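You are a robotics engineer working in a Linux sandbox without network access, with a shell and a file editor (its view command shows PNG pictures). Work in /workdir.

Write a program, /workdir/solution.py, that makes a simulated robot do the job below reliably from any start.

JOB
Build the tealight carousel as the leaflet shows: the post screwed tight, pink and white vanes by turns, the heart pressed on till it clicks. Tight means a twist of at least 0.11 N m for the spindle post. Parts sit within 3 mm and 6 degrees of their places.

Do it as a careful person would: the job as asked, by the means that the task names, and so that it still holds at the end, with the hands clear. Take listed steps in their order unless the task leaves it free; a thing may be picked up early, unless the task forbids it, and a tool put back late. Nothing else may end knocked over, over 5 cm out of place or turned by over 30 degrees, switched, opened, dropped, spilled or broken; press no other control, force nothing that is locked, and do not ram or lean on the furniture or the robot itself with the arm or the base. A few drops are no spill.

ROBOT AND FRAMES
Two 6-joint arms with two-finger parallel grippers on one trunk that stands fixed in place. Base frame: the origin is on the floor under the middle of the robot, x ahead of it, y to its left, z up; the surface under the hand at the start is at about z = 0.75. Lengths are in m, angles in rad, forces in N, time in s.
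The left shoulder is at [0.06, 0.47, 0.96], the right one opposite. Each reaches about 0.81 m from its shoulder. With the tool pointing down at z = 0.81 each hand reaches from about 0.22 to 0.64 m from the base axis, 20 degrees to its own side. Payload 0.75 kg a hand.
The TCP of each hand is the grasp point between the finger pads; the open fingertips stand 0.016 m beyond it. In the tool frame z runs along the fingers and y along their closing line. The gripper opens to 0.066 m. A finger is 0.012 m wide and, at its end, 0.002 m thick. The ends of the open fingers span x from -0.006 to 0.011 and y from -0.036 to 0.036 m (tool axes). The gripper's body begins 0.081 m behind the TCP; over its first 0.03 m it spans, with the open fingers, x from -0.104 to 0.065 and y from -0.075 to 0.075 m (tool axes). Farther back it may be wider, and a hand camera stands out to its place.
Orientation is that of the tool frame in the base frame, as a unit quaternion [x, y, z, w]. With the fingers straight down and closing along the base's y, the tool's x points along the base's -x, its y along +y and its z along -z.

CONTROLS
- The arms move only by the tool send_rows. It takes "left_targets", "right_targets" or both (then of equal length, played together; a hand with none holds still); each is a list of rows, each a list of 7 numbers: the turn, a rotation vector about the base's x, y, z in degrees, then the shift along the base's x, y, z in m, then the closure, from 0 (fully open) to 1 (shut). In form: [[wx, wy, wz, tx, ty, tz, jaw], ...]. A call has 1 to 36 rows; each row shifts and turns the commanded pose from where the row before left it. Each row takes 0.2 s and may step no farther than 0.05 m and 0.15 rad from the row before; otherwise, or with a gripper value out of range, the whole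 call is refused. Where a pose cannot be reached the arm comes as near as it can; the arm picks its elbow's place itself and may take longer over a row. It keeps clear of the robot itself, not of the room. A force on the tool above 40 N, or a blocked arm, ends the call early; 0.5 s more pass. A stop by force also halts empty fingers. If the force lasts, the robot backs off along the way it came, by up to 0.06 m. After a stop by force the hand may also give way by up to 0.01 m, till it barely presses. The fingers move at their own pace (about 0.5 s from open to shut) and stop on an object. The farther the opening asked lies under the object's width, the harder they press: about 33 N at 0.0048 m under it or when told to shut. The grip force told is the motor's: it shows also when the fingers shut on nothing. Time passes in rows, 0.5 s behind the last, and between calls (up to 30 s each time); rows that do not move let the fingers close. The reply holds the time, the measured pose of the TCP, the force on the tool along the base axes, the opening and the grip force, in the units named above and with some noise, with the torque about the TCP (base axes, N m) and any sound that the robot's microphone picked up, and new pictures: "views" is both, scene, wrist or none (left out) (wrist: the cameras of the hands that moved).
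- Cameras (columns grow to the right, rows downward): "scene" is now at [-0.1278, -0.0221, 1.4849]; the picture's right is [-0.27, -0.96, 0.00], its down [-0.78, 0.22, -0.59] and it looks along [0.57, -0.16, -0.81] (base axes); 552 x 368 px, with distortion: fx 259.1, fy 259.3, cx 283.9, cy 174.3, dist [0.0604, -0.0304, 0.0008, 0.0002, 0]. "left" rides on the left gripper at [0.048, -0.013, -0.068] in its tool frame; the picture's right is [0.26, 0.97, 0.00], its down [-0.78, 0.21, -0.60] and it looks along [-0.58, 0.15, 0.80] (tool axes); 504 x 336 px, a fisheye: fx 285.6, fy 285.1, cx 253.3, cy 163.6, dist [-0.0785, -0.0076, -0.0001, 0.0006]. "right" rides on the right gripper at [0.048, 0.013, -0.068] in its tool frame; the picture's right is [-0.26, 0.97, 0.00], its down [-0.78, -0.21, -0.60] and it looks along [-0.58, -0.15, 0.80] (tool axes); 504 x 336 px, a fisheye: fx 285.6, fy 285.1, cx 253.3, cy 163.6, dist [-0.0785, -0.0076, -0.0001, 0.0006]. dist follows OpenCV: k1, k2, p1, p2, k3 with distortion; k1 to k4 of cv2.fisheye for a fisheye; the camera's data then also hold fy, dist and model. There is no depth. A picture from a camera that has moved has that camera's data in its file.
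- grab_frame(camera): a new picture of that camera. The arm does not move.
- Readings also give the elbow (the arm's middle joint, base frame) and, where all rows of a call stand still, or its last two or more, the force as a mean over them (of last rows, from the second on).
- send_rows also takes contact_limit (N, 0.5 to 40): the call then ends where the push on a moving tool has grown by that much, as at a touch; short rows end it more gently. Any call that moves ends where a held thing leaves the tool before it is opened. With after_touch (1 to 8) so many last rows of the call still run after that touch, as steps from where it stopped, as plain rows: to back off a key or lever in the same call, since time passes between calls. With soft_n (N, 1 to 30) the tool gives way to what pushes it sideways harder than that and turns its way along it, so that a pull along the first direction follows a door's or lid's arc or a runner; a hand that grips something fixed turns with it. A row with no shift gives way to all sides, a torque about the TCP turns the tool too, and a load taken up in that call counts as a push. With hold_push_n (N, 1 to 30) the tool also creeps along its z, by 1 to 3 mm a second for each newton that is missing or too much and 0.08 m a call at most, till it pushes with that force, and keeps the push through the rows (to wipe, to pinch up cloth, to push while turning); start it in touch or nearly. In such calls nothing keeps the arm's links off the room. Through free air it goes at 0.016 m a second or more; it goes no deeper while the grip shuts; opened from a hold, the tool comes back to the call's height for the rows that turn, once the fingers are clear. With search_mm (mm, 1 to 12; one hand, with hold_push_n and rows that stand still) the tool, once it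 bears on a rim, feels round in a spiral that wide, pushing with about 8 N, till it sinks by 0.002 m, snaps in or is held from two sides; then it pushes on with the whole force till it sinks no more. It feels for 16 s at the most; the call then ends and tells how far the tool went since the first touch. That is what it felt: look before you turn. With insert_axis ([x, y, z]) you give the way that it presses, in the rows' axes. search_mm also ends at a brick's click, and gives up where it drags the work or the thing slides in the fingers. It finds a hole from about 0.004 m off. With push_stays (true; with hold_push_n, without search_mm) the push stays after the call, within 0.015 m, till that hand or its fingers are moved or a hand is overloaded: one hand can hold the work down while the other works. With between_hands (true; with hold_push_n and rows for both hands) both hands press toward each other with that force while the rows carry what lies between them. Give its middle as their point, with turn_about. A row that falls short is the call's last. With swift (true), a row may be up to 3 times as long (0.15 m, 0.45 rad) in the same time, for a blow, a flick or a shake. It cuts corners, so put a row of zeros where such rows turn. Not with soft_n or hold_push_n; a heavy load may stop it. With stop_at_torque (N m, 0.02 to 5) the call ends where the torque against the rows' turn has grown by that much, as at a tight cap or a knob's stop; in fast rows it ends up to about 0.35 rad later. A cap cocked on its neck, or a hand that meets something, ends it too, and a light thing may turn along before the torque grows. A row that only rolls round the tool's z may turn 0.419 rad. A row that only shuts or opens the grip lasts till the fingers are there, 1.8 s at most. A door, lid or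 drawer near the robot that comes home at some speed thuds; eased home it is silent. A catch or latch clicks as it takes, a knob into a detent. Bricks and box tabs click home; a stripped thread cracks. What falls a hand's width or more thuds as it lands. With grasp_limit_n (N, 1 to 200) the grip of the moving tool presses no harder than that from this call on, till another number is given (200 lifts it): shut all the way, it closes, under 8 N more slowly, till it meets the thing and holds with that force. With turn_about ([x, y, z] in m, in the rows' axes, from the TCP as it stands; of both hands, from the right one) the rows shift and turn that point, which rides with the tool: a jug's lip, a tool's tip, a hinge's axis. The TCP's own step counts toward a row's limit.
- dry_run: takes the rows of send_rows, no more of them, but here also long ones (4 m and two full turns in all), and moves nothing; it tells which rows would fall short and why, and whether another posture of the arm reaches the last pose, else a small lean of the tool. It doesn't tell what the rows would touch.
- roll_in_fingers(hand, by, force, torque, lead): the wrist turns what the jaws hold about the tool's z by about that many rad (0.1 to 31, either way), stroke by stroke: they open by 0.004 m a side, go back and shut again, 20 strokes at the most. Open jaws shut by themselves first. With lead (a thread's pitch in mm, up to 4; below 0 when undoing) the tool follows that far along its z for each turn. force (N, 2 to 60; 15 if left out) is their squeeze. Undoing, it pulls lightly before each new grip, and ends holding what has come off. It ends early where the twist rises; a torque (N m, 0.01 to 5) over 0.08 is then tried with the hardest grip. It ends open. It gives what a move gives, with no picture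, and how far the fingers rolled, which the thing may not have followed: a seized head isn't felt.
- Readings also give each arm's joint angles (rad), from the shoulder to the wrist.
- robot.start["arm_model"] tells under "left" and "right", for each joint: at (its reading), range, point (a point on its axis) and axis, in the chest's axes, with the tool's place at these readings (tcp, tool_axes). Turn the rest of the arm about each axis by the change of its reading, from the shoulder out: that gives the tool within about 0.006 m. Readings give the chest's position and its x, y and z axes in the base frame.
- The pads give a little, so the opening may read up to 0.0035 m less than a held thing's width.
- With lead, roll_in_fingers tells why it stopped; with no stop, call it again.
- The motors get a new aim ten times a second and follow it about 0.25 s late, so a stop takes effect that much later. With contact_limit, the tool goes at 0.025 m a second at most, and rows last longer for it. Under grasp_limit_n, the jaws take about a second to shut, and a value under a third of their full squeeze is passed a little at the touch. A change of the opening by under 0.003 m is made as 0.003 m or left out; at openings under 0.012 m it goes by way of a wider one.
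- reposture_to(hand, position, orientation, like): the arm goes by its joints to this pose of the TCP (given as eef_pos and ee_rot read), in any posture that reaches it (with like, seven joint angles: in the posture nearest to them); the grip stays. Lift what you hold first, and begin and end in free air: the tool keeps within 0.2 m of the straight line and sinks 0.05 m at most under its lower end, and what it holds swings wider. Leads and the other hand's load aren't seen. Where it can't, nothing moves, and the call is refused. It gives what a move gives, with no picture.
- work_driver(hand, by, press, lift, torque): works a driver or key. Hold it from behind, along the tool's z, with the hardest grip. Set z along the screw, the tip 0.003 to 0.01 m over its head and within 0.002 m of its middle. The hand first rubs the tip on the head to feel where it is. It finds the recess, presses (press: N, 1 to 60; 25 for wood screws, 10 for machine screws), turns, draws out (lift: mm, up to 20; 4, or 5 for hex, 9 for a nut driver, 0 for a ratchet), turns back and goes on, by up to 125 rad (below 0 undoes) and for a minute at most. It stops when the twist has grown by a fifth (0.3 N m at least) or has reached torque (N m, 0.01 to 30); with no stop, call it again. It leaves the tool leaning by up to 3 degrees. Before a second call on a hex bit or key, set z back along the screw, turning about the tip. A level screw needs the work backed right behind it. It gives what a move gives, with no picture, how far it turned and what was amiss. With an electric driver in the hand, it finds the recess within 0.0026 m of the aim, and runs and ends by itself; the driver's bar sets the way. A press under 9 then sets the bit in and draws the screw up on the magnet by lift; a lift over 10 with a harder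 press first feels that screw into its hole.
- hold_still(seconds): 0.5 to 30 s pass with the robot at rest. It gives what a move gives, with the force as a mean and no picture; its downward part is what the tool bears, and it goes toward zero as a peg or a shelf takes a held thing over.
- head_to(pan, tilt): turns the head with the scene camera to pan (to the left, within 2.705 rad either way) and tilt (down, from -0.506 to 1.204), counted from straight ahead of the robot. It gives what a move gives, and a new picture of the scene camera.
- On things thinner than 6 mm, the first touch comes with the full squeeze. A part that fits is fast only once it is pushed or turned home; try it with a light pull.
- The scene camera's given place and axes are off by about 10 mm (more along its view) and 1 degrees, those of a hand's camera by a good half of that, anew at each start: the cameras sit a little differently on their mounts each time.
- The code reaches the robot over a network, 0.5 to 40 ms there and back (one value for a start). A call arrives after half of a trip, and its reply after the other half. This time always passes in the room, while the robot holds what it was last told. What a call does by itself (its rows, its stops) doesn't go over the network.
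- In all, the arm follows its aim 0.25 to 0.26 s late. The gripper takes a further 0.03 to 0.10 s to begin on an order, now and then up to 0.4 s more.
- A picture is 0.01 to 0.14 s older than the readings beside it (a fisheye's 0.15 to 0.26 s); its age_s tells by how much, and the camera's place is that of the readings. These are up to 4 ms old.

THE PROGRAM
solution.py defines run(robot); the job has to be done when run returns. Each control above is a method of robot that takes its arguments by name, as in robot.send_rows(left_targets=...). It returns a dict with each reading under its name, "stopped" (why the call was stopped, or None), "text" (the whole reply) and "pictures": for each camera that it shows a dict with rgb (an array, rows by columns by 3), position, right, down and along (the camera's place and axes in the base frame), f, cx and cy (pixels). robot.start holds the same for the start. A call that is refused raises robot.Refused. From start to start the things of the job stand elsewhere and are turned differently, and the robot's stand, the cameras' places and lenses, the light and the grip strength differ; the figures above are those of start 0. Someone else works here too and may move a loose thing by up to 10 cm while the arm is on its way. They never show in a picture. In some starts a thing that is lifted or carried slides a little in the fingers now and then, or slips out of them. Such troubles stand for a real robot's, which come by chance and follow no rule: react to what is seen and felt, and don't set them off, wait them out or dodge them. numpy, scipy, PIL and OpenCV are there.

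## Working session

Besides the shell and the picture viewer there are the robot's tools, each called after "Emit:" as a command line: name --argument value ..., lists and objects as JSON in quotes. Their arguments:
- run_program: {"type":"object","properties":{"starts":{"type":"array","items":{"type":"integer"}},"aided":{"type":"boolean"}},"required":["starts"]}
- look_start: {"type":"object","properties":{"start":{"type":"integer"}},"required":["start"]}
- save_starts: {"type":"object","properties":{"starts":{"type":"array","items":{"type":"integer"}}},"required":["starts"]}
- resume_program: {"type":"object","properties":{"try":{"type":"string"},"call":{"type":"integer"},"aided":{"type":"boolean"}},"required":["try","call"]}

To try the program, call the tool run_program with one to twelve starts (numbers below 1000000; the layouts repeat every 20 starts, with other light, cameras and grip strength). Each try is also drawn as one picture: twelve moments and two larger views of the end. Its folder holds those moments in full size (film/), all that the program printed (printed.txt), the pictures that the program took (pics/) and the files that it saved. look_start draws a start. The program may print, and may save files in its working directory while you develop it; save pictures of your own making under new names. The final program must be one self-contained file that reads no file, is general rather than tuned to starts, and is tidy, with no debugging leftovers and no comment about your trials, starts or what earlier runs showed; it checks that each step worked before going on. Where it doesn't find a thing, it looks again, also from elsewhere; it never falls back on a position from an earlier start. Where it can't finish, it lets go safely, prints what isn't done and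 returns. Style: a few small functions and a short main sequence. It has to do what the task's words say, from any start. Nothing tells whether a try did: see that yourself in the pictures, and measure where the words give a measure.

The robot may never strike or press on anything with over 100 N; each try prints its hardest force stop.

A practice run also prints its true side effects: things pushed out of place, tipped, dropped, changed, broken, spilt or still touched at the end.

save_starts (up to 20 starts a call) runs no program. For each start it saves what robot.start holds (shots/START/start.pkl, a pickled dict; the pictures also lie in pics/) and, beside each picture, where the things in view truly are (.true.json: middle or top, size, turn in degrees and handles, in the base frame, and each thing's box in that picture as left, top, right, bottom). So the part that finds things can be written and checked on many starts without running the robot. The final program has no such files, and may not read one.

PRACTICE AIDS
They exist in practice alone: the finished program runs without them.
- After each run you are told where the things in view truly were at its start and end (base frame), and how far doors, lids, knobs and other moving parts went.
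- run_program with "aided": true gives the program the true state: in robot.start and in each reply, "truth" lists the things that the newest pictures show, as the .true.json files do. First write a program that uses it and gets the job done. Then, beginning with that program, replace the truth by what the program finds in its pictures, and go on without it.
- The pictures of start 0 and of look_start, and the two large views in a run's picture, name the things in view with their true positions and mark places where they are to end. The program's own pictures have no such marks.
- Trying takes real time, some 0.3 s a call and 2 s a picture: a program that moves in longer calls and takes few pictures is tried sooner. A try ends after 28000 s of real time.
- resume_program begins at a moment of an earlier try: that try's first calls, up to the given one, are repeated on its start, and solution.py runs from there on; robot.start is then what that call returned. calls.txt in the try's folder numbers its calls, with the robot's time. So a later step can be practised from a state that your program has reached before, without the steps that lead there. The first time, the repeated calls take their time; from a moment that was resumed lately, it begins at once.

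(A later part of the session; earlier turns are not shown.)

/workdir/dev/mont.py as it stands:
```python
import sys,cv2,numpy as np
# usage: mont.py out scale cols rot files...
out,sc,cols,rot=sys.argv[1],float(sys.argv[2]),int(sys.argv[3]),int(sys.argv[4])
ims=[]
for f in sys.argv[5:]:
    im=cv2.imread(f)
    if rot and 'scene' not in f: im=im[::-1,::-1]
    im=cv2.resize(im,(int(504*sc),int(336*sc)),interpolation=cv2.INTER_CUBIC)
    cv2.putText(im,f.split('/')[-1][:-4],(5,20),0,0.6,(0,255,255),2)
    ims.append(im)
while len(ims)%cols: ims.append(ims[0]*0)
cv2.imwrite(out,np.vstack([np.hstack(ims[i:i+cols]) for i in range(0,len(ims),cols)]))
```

```bash
cd /workdir
cat > dev/base1.py <<'E'
import numpy as np, cv2, pickle, os, time
from scipy.spatial.transform import Rotation as Rot
np.set_printoptions(precision=4, suppress=True, linewidth=200)
def rx(a): return Rot.from_euler('x',a,degrees=True).as_matrix()
def ry(a): return Rot.from_euler('y',a,degrees=True).as_matrix()
def rz(a): return Rot.from_euler('z',a,degrees=True).as_matrix()
R0=np.diag([-1.,1,-1])
def tool(az,tilt,roll=0): return rz(az)@ry(-tilt)@R0@rz(roll)
SH={'left':np.array([.06,.47,.96]),'right':np.array([.06,-.47,.96])}
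SG={'left':-1,'right':1}
L1,L2,L3,EO=0.30594,0.3,0.1997,0.1974
def azim(h,p): return np.degrees(np.arctan2(p[1]-SH[h][1],p[0]-SH[h][0]))
def fk(h,q):
    s=SG[h]; q=np.degrees(q)
    A=rz(s*q[0]); e=SH[h]+A@ry(q[1]+np.degrees(EO))@[0,0,L1]
    B=A@ry(q[1]+q[2]); w=e+B@[0,0,L2]
    R=B@rz(s*q[3])@ry(q[4])@rz(s*q[5])
    return w+R@[0,0,L3],R
def ik(h,p,R):
    s=SG[h]; w=p-L3*R[:,2]-SH[h]; d=np.linalg.norm(w)
    c=(d*d-L1*L1-L2*L2)/(2*L1*L2)
    if abs(c)>1: return None
    e=np.arccos(c); a=np.arctan2(w[1],w[0])
    up=np.arctan2(np.hypot(w[0],w[1]),w[2])-np.arctan2(L2*np.sin(e),L1+L2*c)
    M=(rz(np.degrees(a))@ry(np.degrees(up+e))).T@R
    q5=np.arctan2(M[1,2],M[0,2]); q6=np.arccos(np.clip(M[2,2],-1,1)); q7=np.arctan2(M[2,1],-M[2,0])
    return np.array([s*a,up-EO,e+EO,s*q5,q6,s*q7])
def ok(h,p,R):
    q=ik(h,np.array(p),R)
    return q is not None and q[2]>0.5 and q[1]<1.2 and abs(q[3])<2.0 and 0.15<q[4]<2.1 and abs(q[5])<2.9
LOG=[]
class Arm:
    def __init__(s,robot,h):
        s.robot=robot; s.h=h; s.r=robot.start
        s.p,s.R=s.meas(); s.jaw=0
    def meas(s): return np.array(s.r[s.h+'_eef_pos']),Rot.from_quat(s.r[s.h+'_ee_rot']).as_matrix()
    def move(s,p=None,R=None,jaw=None,views='none',step=0.04,still=2,tag='',**kw):
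        p=s.p if p is None else np.array(p,float); R=s.R if R is None else R
        if not ok(s.h,p,R): print('SKIP',p); return None
        if jaw is not None: s.jaw=jaw
        w=Rot.from_matrix(R@s.R.T).as_rotvec(); d=p-s.p
        n=max(1,int(np.ceil(max(np.linalg.norm(d)/step,np.linalg.norm(w)/0.14))))
        rows=[list(np.degrees(w/n))+list(d/n)+[s.jaw]]*n+[[0]*6+[s.jaw]]*still
        while rows:
            part,rows=rows[:36],rows[36:]
            s.r=s.robot.send_rows(**{s.h+'_targets':[[float(x) for x in r] for r in part]},views=views if not rows else 'none',**kw)
        s.p,s.R=p,R
        mp,mR=s.meas()
        print(s.h[0],tag,'cmd',p,'err',np.round((mp-p)*1000,1),np.degrees(Rot.from_matrix(mR@R.T).as_rotvec()).round(1),'F',s.r[s.h+'_ft_force'],'gap',s.r[s.h+'_finger_gap'],'q',s.r[s.h+'_joint angles'],s.r['stopped'])
        LOG.append(dict(h=s.h,tag=tag,p=p,R=R,r=s.r))
        return s.r
def save(): pickle.dump(LOG,open('log.pkl','wb'))
E
python3 - <<'E'
exec(open('/workdir/dev/base1.py').read())
for s in range(4):
  d=pickle.load(open(f'/workdir/shots/{s}/start.pkl','rb'))
  for h in SH:
    q=np.delete(d['arm_model'][h]['at'],2); p,R=fk(h,q)
    Rm=Rot.from_quat(d[h+'_ee_rot']).as_matrix()
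    print(h,(p-d[h+'_eef_pos'])*1000,np.degrees(Rot.from_matrix(R@Rm.T).as_rotvec()),ik(h,p,R)-q)
import re
for l in open('/workdir/runs/003_start0/printed.txt'):
    if l.startswith('right cmd'):
        q=np.delete(eval(re.search(r'q (\[.*\])',l).group(1)),2)
        p=np.array(re.search(r'cmd \[(.*?)\]',l).group(1).split(),float)+np.array(re.search(r'err \[(.*?)\]',l).group(1).split(),float)/1000
        print((fk('right',q)[0]-p)*1000, ik('right',*fk('right',q))-q)
E
python3 dev/mont.py v/a.png 0.8 4 0 shots/[0-5]/pics/000_left.png shots/[0-5]/pics/000_right.png
```

```text
left [ 0.0315 -0.4103 -0.4038] [-0.0554  0.083  -0.0365] [ 0.  0.  0.  0. -0. -0.]
right [0.3488 0.1112 0.0615] [-0.0056  0.028   0.0252] [-0.  0. -0. -0.  0. -0.]
left [ 0.2826 -0.2714  0.0478] [-0.0227  0.0277 -0.0523] [-0. -0.  0. -0. -0. -0.]
right [0.3563 0.1784 0.0024] [-0.0095  0.008   0.035 ] [ 0.  0. -0. -0.  0.  0.]
left [ 0.0902 -0.3005 -0.1179] [-0.0259  0.0319 -0.0266] [ 0.  0. -0.  0.  0.  0.]
right [0.0906 0.4253 0.1702] [-0.0123  0.0743  0.0418] [ 0.  0. -0. -0.  0. -0.]
left [ 0.2421 -0.409  -0.3258] [-0.0236  0.0367  0.0153] [ 0. -0.  0.  0. -0. -0.]
right [0.2035 0.1901 0.3485] [-0.0282  0.0217  0.0599] [-0.  0. -0.  0.  0. -0.]
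[ 0.1556  0.3524 -0.5567] [-0.  0. -0.  0.  0. -0.]
[ 0.0824 -0.1254 -1.1145] [-0.  0.  0.  0.  0. -0.]
[ 0.0774  0.6027 -0.6101] [-0. -0.  0. -0. -0.  0.]
[ 0.117   0.2021 -1.2396] [ 0. -0.  0. -0.  0.  0.]
[ 0.4625 -0.4552 -1.7176] [-0.  0. -0.  0.  0. -0.]
[ 0.2194  0.6399 -0.5193] [ 0.  0. -0.  0.  0. -0.]
[ 0.2212  0.1652 -0.1925] [ 0.  0.  0.  0. -0.  0.]
[ 0.1779 -0.6404 -0.2726] [ 0. -0.  0.  0.  0. -0.]
[0.7722 0.2391 0.1801] [ 0. -0. -0. -0.  0.  0.]
[0.9642 0.13   0.3602] [ 0. -0. -0.  0.  0.  0.]
[ 0.1471 -0.0487 -0.6224] [-0.  0. -0. -0.  0. -0.]
[ 0.0195  0.1586 -0.2895] [ 0.  0. -0. -0.  0.  0.]
[ 0.0154  0.1875 -0.1841] [ 0. -0.  0.  0.  0.  0.]
[ 0.1287  0.1602 -0.1538] [ 0. -0.  0. -0.  0.  0.]
```

View /workdir/v/a.png

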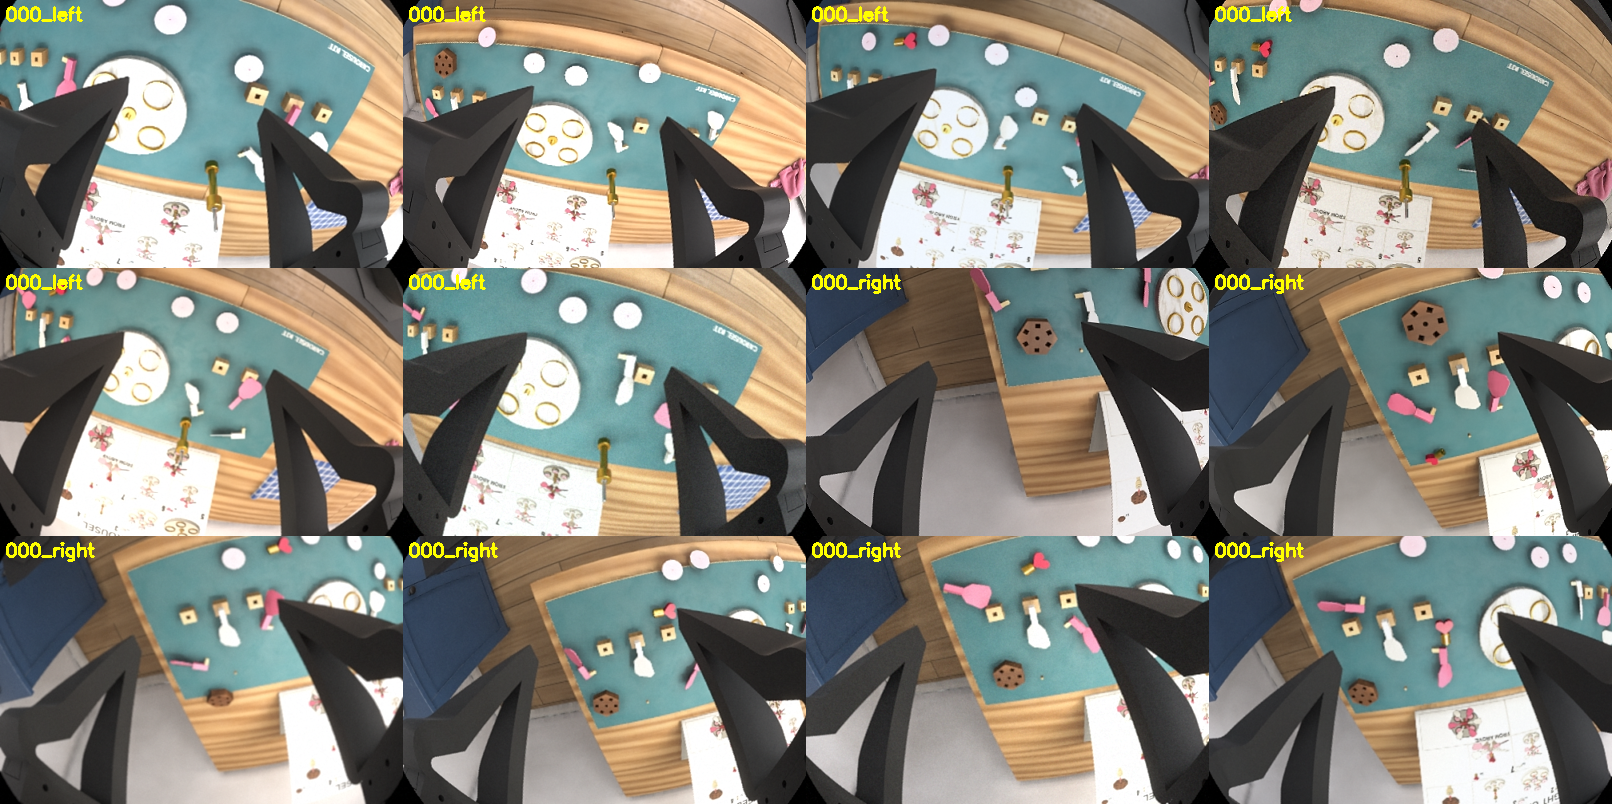

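```bash
cd /workdir; cat dev/base1.py > solution.py; cat >> solution.py <<'E'
CAM={'left':np.array([.048,-.013,-.068]),'right':np.array([.048,.013,-.068])}
def view(A,T,dist,az,tilt,roll,tag):
    R=tool(az,tilt,roll); c=CAM[A.h]
    d=np.array([0,0,.02])-c; d/=np.linalg.norm(d)
    p=np.array(T)-R@(c+d*dist)
    if not ok(A.h,p,R) or p[2]<0.815: print('skip',tag,p); return
    if np.linalg.norm(p-A.p)>0.06 or Rot.from_matrix(R@A.R.T).magnitude()>0.5:
        q0=ik(A.h,A.p,A.R); q1=ik(A.h,p,R)
        up=np.array([0,0,1.])
        if A.p[2]<0.93: A.move(np.r_[A.p[:2],0.93],still=0)
        q0=ik(A.h,A.p,A.R); q1=ik(A.h,np.r_[p[:2],max(p[2],0.93)],R)
        if q1 is None: print('skip2'); return
        n=int(np.ceil(np.abs(q1-q0).max()/0.8))
        for i in range(1,n+1): A.move(*fk(A.h,q0+(q1-q0)*i/n),still=0)
    A.move(p,R,views='wrist',tag=tag,still=2)
def run(robot):
    L=Arm(robot,'left'); Q=Arm(robot,'right')
    L.move([0.35,0.30,1.02],tool(-30,10))
    P=[.49,-.065,.778]
    for args in [(.2,43,10,0),(.2,43,25,0),(.16,43,35,0),(.2,20,25,0),(.2,70,25,0),(.2,43,25,90),(.2,43,25,-90),(.2,43,35,165),(.2,43,35,-165),(.14,43,15,0),(.25,43,10,0),(.14,43,30,160)]:
        view(Q,P,*args,'plinth')
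    for T,tag in [([.543,-.379,.777],'hub'),([.459,-.179,.77],'vane'),([.515,-.29,.77],'wvane'),([.378,-.389,.767],'heart'),([.305,-.192,.775],'tea')]:
        a=azim('right',T)
        for args in [(.15,a,0,0),(.15,a,0,100),(.15,a,0,-100),(.15,a,30,165),(.17,a,25,0)]:
            view(Q,T,*args,tag)
    Q.move([0.4,-0.35,1.0],tool(20,10))
    Q.move([0.55,-0.3,1.05],tool(10,45))
    for j in (0,0.3,0.6,0.85,1.0,0): Q.move(jaw=j,still=4,views='wrist',tag='finger')
    Q.move([0.4,-0.35,1.0],tool(20,10))
    T=[.456,.167,.785]
    for args in [(.15,-35,0,0),(.15,-35,0,100),(.15,-35,0,-100),(.15,-35,30,165),(.17,-35,25,0),(.17,-10,20,60),(.17,-60,20,-60),(.25,-35,0,0)]:
        view(L,T,*args,'bvane')
    L.move([0.40,0.25,0.95],tool(-30,20))
    for p,t in [([0.52,0.13,0.87],35),([0.545,0.11,0.85],40),([0.545,0.11,0.82],38),([0.50,0.14,0.85],30)]:
        L.move(p,tool(-36,t),views='wrist',tag='post')
    L.move([0.40,0.2,0.97],tool(-30,20))
    # grippers seen by the other hand and the head
    Q.move([0.42,-0.22,0.95],tool(40,45))
    for az,t,roll in [(-40,10,0),(-40,10,90),(-40,10,-90),(-40,10,165),(-40,35,0)]:
        n=4
        for i in range(1,n+1):
            q0=ik('left',L.p,L.R); q1=ik('left',np.array([0.50,0.02,0.96]),tool(az,t,roll))
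            if q1 is None: q1=ik('left',np.array([0.46,0.06,0.96]),tool(az,t,roll))
            L.move(*fk('left',q0+(q1-q0)/(n+1-i)),still=0)
        L.move(still=3)
        r=robot.grab_frame(camera='right'); LOG.append(dict(h='right',tag='other',r=r))
    save()
E
```

```text
(no output)
```

Emit:
run_program --starts '[0]' --aided true

```text
start 0: the program ran to its end; ended at 384 s after 257 calls; force stops 0; side effects: none; picture: runs/004_start0/film.png
truly, at the start (base frame, m): pink tealight middle [0.386, 0.081, 0.77], turned -117.0 degrees; pink tealight middle [0.346, -0.031, 0.77], turned -105.0 degrees; pink tealight middle [0.318, -0.108, 0.77], turned -34.0 degrees; pink tealight middle [0.305, -0.192, 0.77], turned 0.0 degrees; rotor hub middle [0.543, -0.379, 0.768], turned -10.0 degrees; pink vane middle [0.459, -0.179, 0.77], turned -10.0 degrees; white vane middle [0.552, 0.16, 0.77], turned 55.0 degrees; pink vane middle [0.456, 0.167, 0.78], turned 0.0 degrees; white vane middle [0.515, -0.29, 0.77], turned 7.0 degrees; pink vane middle [0.449, -0.438, 0.766], turned -162.0 degrees; white vane middle [0.501, 0.248, 0.77], turned 149.0 degrees; spindle post middle [0.58, 0.085, 0.828], turned -90.0 degrees; heart finial middle [0.378, -0.389, 0.767], turned -99.0 degrees; carousel kit board middle [0.47, -0.065, 0.764], turned -90.0 degrees; carousel plinth middle [0.49, -0.065, 0.775], turned -90.0 degrees
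truly, at the end (base frame, m): pink tealight middle [0.386, 0.081, 0.77], turned -117.0 degrees; pink tealight middle [0.346, -0.031, 0.77], turned -105.0 degrees; pink tealight middle [0.318, -0.108, 0.77], turned -34.0 degrees; pink tealight middle [0.305, -0.192, 0.77], turned 0.0 degrees; rotor hub middle [0.543, -0.379, 0.768], turned -10.0 degrees; pink vane middle [0.459, -0.179, 0.77], turned -10.0 degrees; white vane middle [0.552, 0.16, 0.77], turned 55.0 degrees; pink vane middle [0.456, 0.167, 0.78], turned 0.0 degrees; white vane middle [0.515, -0.29, 0.77], turned 7.0 degrees; pink vane middle [0.449, -0.438, 0.766], turned -162.0 degrees; white vane middle [0.501, 0.248, 0.77], turned 149.0 degrees; spindle post middle [0.58, 0.085, 0.828], turned -90.0 degrees; heart finial middle [0.378, -0.389, 0.767], turned -99.0 degrees; carousel plinth middle [0.49, -0.065, 0.775], turned -90.0 degrees; carousel kit board middle [0.47, -0.065, 0.764], turned -90.0 degrees; carousel leaflet middle [0.789, -0.062, 0.883], turned -93.0 degrees
r [1.5 0.5 2.6] [1.3 2.8 0.6] F [-1.9, 2.2, -0.2] gap 0.0659 q [0.796, 0.761, 0.0, 0.73, 0.0, 1.529, -1.464] None
l  cmd [0.46 0.06 0.96] err [1.5 0.4 2.5] [1.3 2.8 0.4] F [-1.7, 2.1, 0.2] gap 0.0659 q [0.796, 0.761, 0.0, 0.73, 0.0, 1.529, -1.464] None
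l  cmd [0.46 0.06 0.96] err [ 0.7 -1.9 -9.9] [ 0.9  2.9 -0.7] F [13.1, -13.0, 1.7] gap 0.0659 q [0.796, 0.761, 0.0, 0.77, 0.01, 1.487, -0.698] None
l  cmd [0.46 0.06 0.96] err [ 0.4 -1.6 -9.5] [ 0.1  2.  -0.9] F [13.3, -14.3, 2.4] gap 0.0659 q [0.796, 0.733, 0.0, 0.822, 0.01, 1.44, 0.084] None
l  cmd [0.46 0.06 0.96] err [ 3.4 -0.  -9.8] [ 0.4  0.8 -0.4] F [14.8, -13.5, 1.2] gap 0.0659 q [0.798, 0.726, 0.0, 0.836, -0.01, 1.422, 0.878] None
l  cmd [0.46 0.06 0.96] err [ 3.3  1.3 -9.5] [1.2 0.1 0. ] F [13.9, -12.7, 2.3] gap 0.0659 q [0.803, 0.721, 0.0, 0.843, -0.033, 1.419, 1.676] None
l  cmd [0.46 0.06 0.96] err [ 2.2  2.2 -9.7] [1.7 0.3 0.1] F [-1.2, 2.6, -3.5] gap 0.0659 q [0.805, 0.721, 0.0, 0.845, -0.035, 1.426, 1.679] None
l  cmd [0.46 0.06 0.96] err [-2.4 -1.7 -8.9] [0.3 1.5 0.3] F [-4.1, 3.2, -5.1] gap 0.0659 q [0.805, 0.719, 0.0, 0.843, -0.003, 1.429, 0.571] None
l  cmd [0.46 0.06 0.96] err [-2.7 -3.   2.3] [-0.1  2.5 -0.1] F [-3.7, 2.7, 0.4] gap 0.0659 q [0.799, 0.731, 0.0, 0.785, 0.014, 1.48, -0.553] None
l  cmd [0.46 0.06 0.96] err [-0.2 -0.2  3.1] [1.7 2.9 0.4] F [-4.6, 5.2, 0.1] gap 0.0659 q [0.799, 0.763, 0.0, 0.723, -0.005, 1.538, -1.658] None
l  cmd [0.46 0.06 0.96] err [ 3.  -0.1 -2.6] [2.8 1.5 0.9] F [7.2, -7.6, 1.3] gap 0.0659 q [0.806, 0.77, 0.0, 0.731, -0.037, 1.52, -2.756] None
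l  cmd [0.46 0.06 0.96] err [ 2.9 -0.1 -2.6] [2.8 1.5 0.8] F [6.7, -6.3, 2.7] gap 0.0659 q [0.806, 0.77, 0.0, 0.731, -0.037, 1.52, -2.758] None
l  cmd [0.4724 0.0492 0.9568] err [  1.4  -1.1 -10.4] [ 3.2  3.  -0.3] F [13.5, -14.4, 1.9] gap 0.0659 q [0.806, 0.763, 0.0, 0.789, -0.037, 1.386, -2.051] None
l  cmd [0.4834 0.0389 0.9558] err [ -0.2  -2.3 -10.9] [ 2.   3.4 -0.8] F [13.5, -13.5, 1.0] gap 0.0659 q [0.806, 0.717, 0.0, 0.895, -0.031, 1.203, -1.33] None
l  cmd [0.4927 0.0291 0.9569] err [ -0.5  -2.5 -12.2] [ 1.   3.1 -1.2] F [12.5, -12.2, 0.9] gap 0.0659 q [0.806, 0.675, 0.0, 1.002, -0.031, 1.016, -0.611] None
l  cmd [0.5  0.02 0.96] err [  1.8   0.3 -12.7] [ 0.4  1.8 -1. ] F [12.3, -11.1, 0.1] gap 0.0659 q [0.806, 0.634, 0.0, 1.112, -0.052, 0.817, 0.12] None
l  cmd [0.5  0.02 0.96] err [  1.1   0.4 -11.9] [ 0.3  1.9 -0.8] F [6.2, -5.4, -2.5] gap 0.0659 q [0.806, 0.632, 0.0, 1.114, -0.051, 0.819, 0.122] None
```

```bash
cd /workdir; python3 - <<'E'
import pickle,cv2,numpy as np,os
L=pickle.load(open('runs/004_start0/log.pkl','rb'))
os.makedirs('d4',exist_ok=True)
k=0; out=[]
for e in L:
    for c,p in (e['r'].get('pictures') or {}).items():
        cv2.imwrite(f"d4/{k:02d}_{e['tag']}.png",p['rgb'][...,::-1]); out.append(dict(e,pic=p)); k+=1
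pickle.dump(out,open('d4/all.pkl','wb'))
print(os.listdir('d4').__len__(), sorted(os.listdir('d4')))
E
python3 dev/mont.py v/a.png 0.9 4 0 d4/*plinth* ; python3 dev/mont.py v/b.png 1.2 3 1 d4/*other* d4/*post*
```

```text
57 ['00_plinth.png', '01_plinth.png', '02_plinth.png', '03_plinth.png', '04_plinth.png', '05_plinth.png', '06_plinth.png', '07_plinth.png', '08_plinth.png', '09_plinth.png', '10_plinth.png', '11_hub.png', '12_hub.png', '13_hub.png', '14_hub.png', '15_hub.png', '16_vane.png', '17_vane.png', '18_vane.png', '19_vane.png', '20_vane.png', '21_wvane.png', '22_wvane.png', '23_wvane.png', '24_wvane.png', '25_wvane.png', '26_heart.png', '27_heart.png', '28_heart.png', '29_tea.png', '30_tea.png', '31_tea.png', '32_tea.png', '33_finger.png', '34_finger.png', '35_finger.png', '36_finger.png', '37_finger.png', '38_finger.png', '39_bvane.png', '40_bvane.png', '41_bvane.png', '42_bvane.png', '43_bvane.png', '44_bvane.png', '45_bvane.png', '46_bvane.png', '47_post.png', '48_post.png', '49_post.png', '50_post.png', '51_other.png', '52_other.png', '53_other.png', '54_other.png', '55_other.png', 'all.pkl']
```

View /workdir/v/a.png

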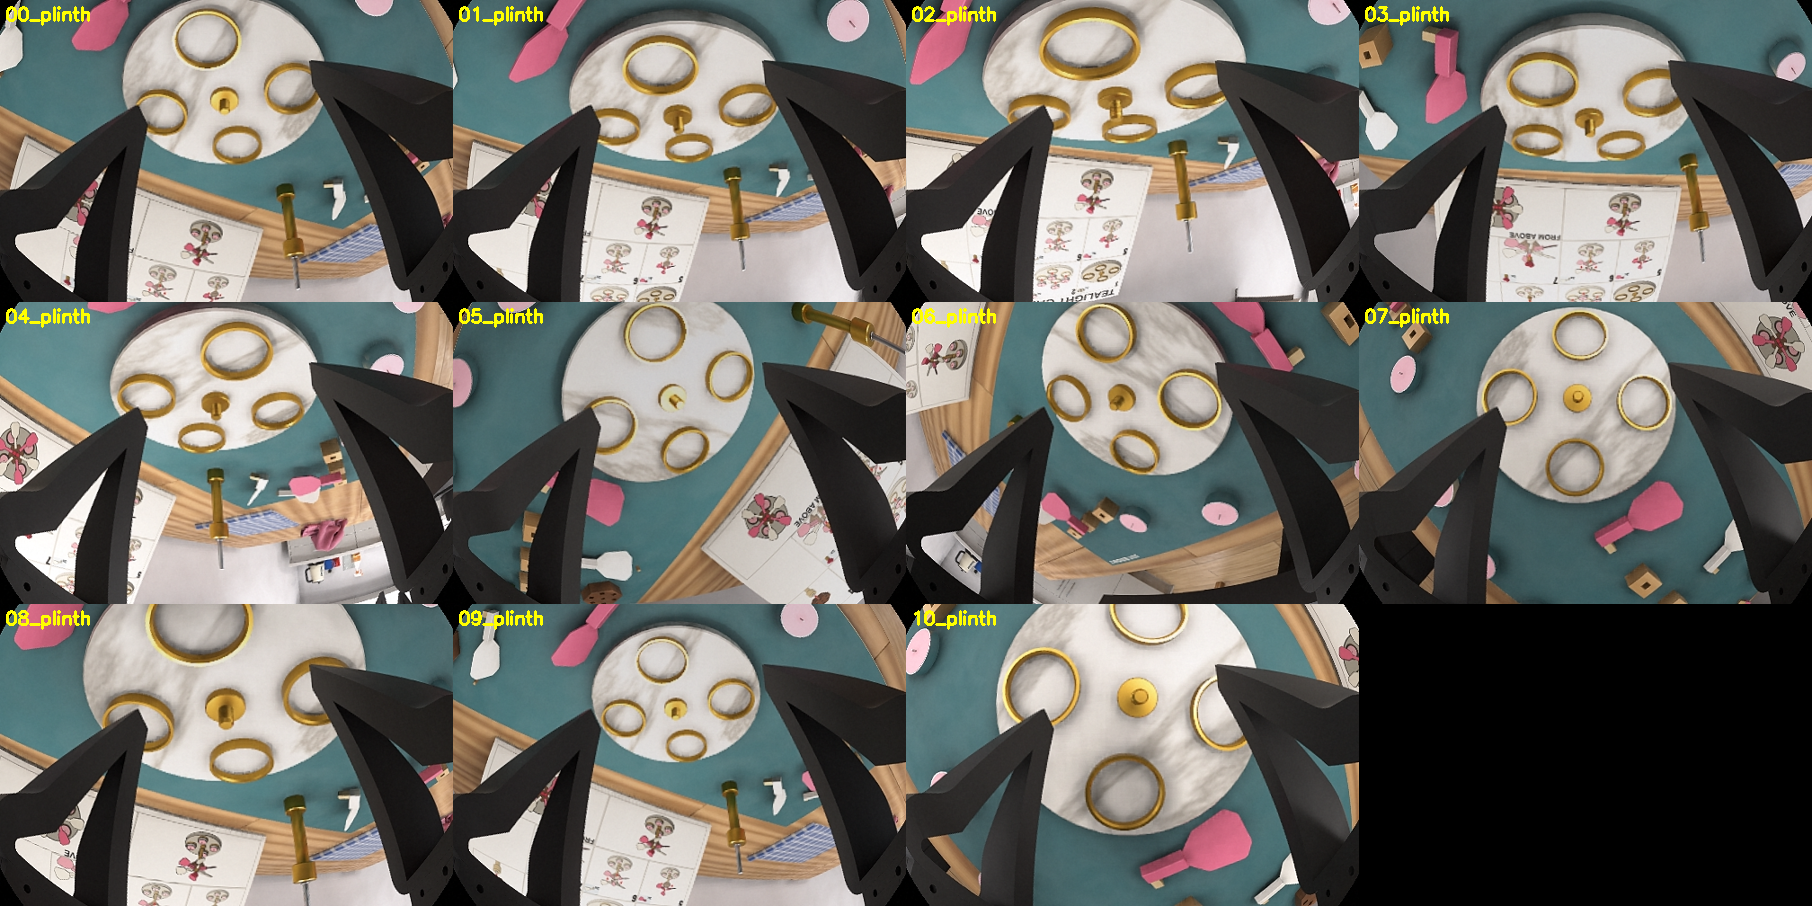

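View /workdir/v/b.png

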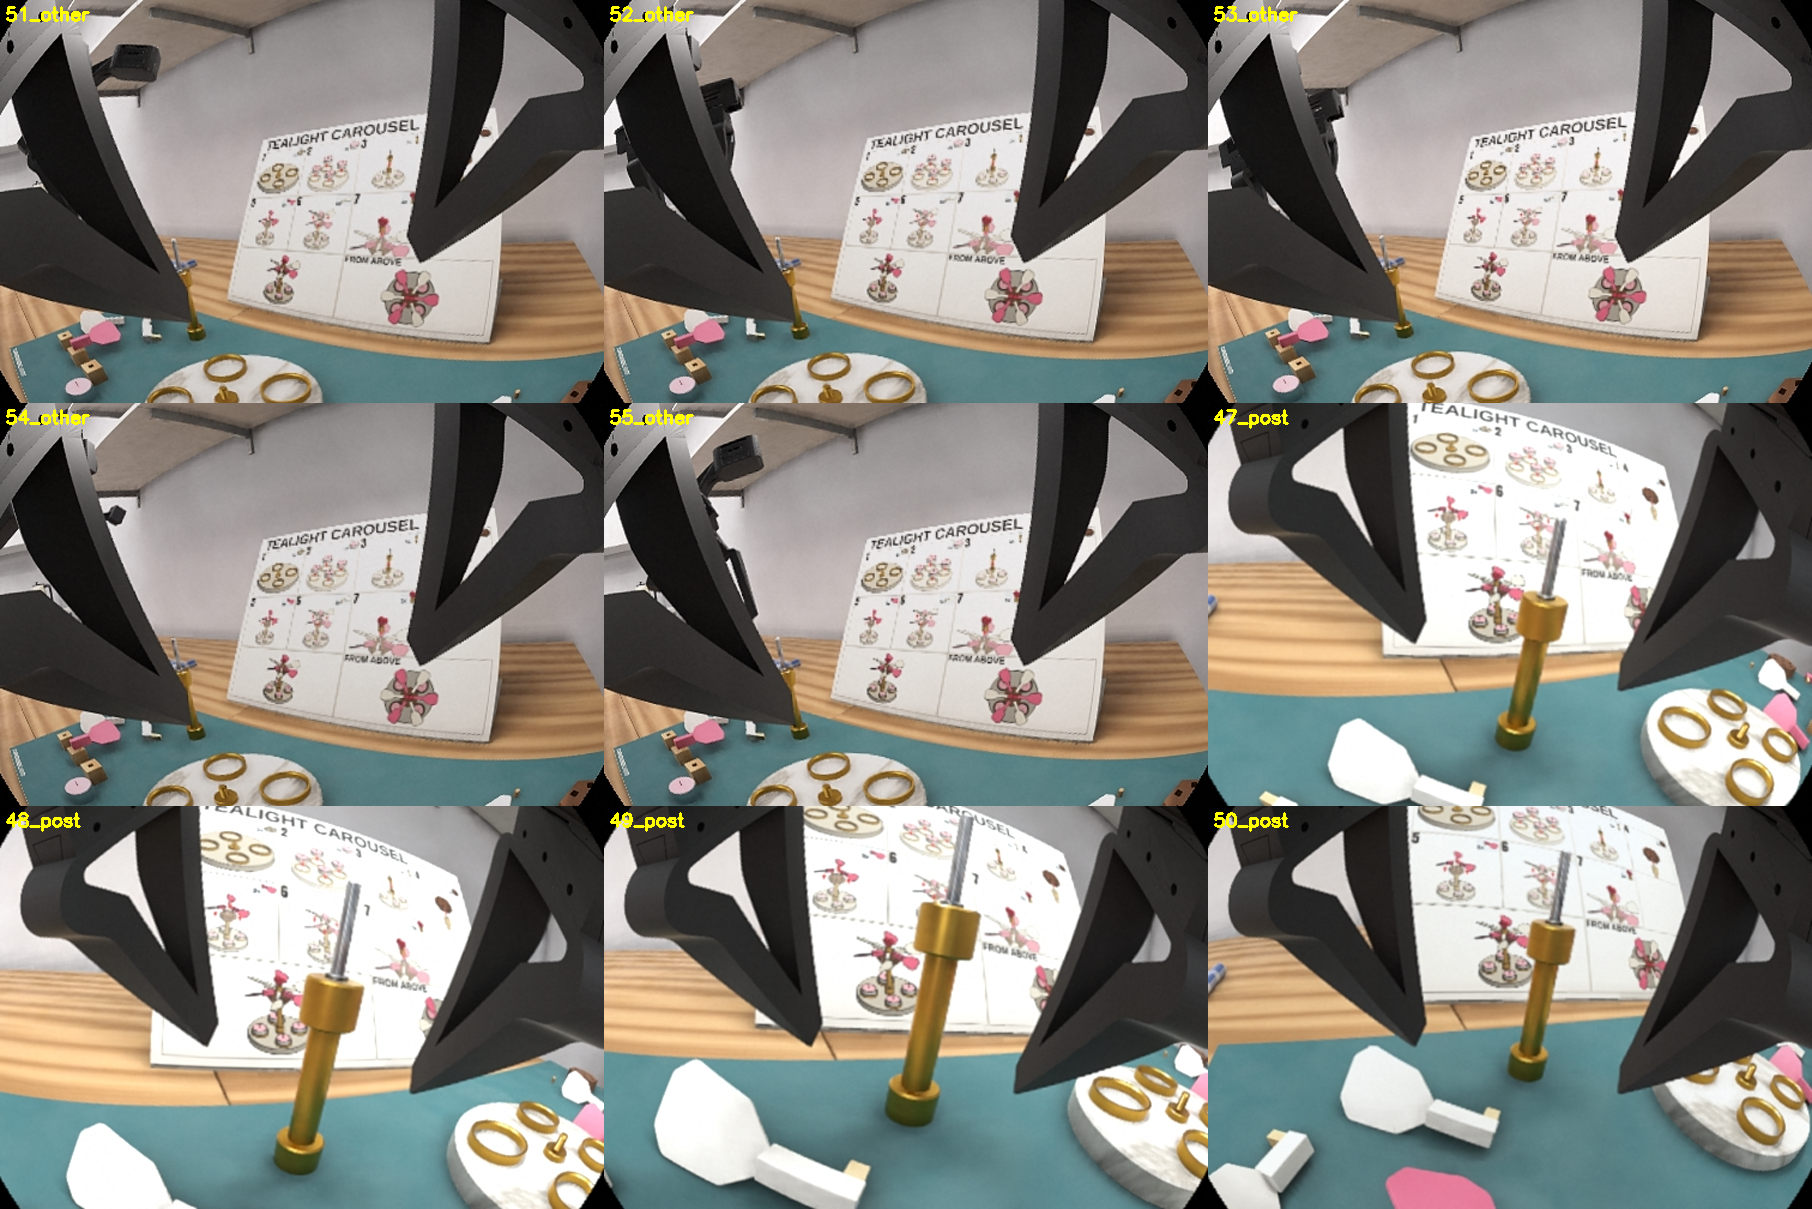

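```bash
cd /workdir; python3 dev/mont.py v/a.png 1.0 4 0 d4/1[6-9]_vane* d4/2[0-4]_*vane* d4/39* d4/4[0-5]_bvane* ; python3 dev/mont.py v/b.png 1.0 4 0 d4/1[1-4]_hub* d4/*heart* d4/29_tea* d4/3[3567]_finger*
```

```text
(no output)
```

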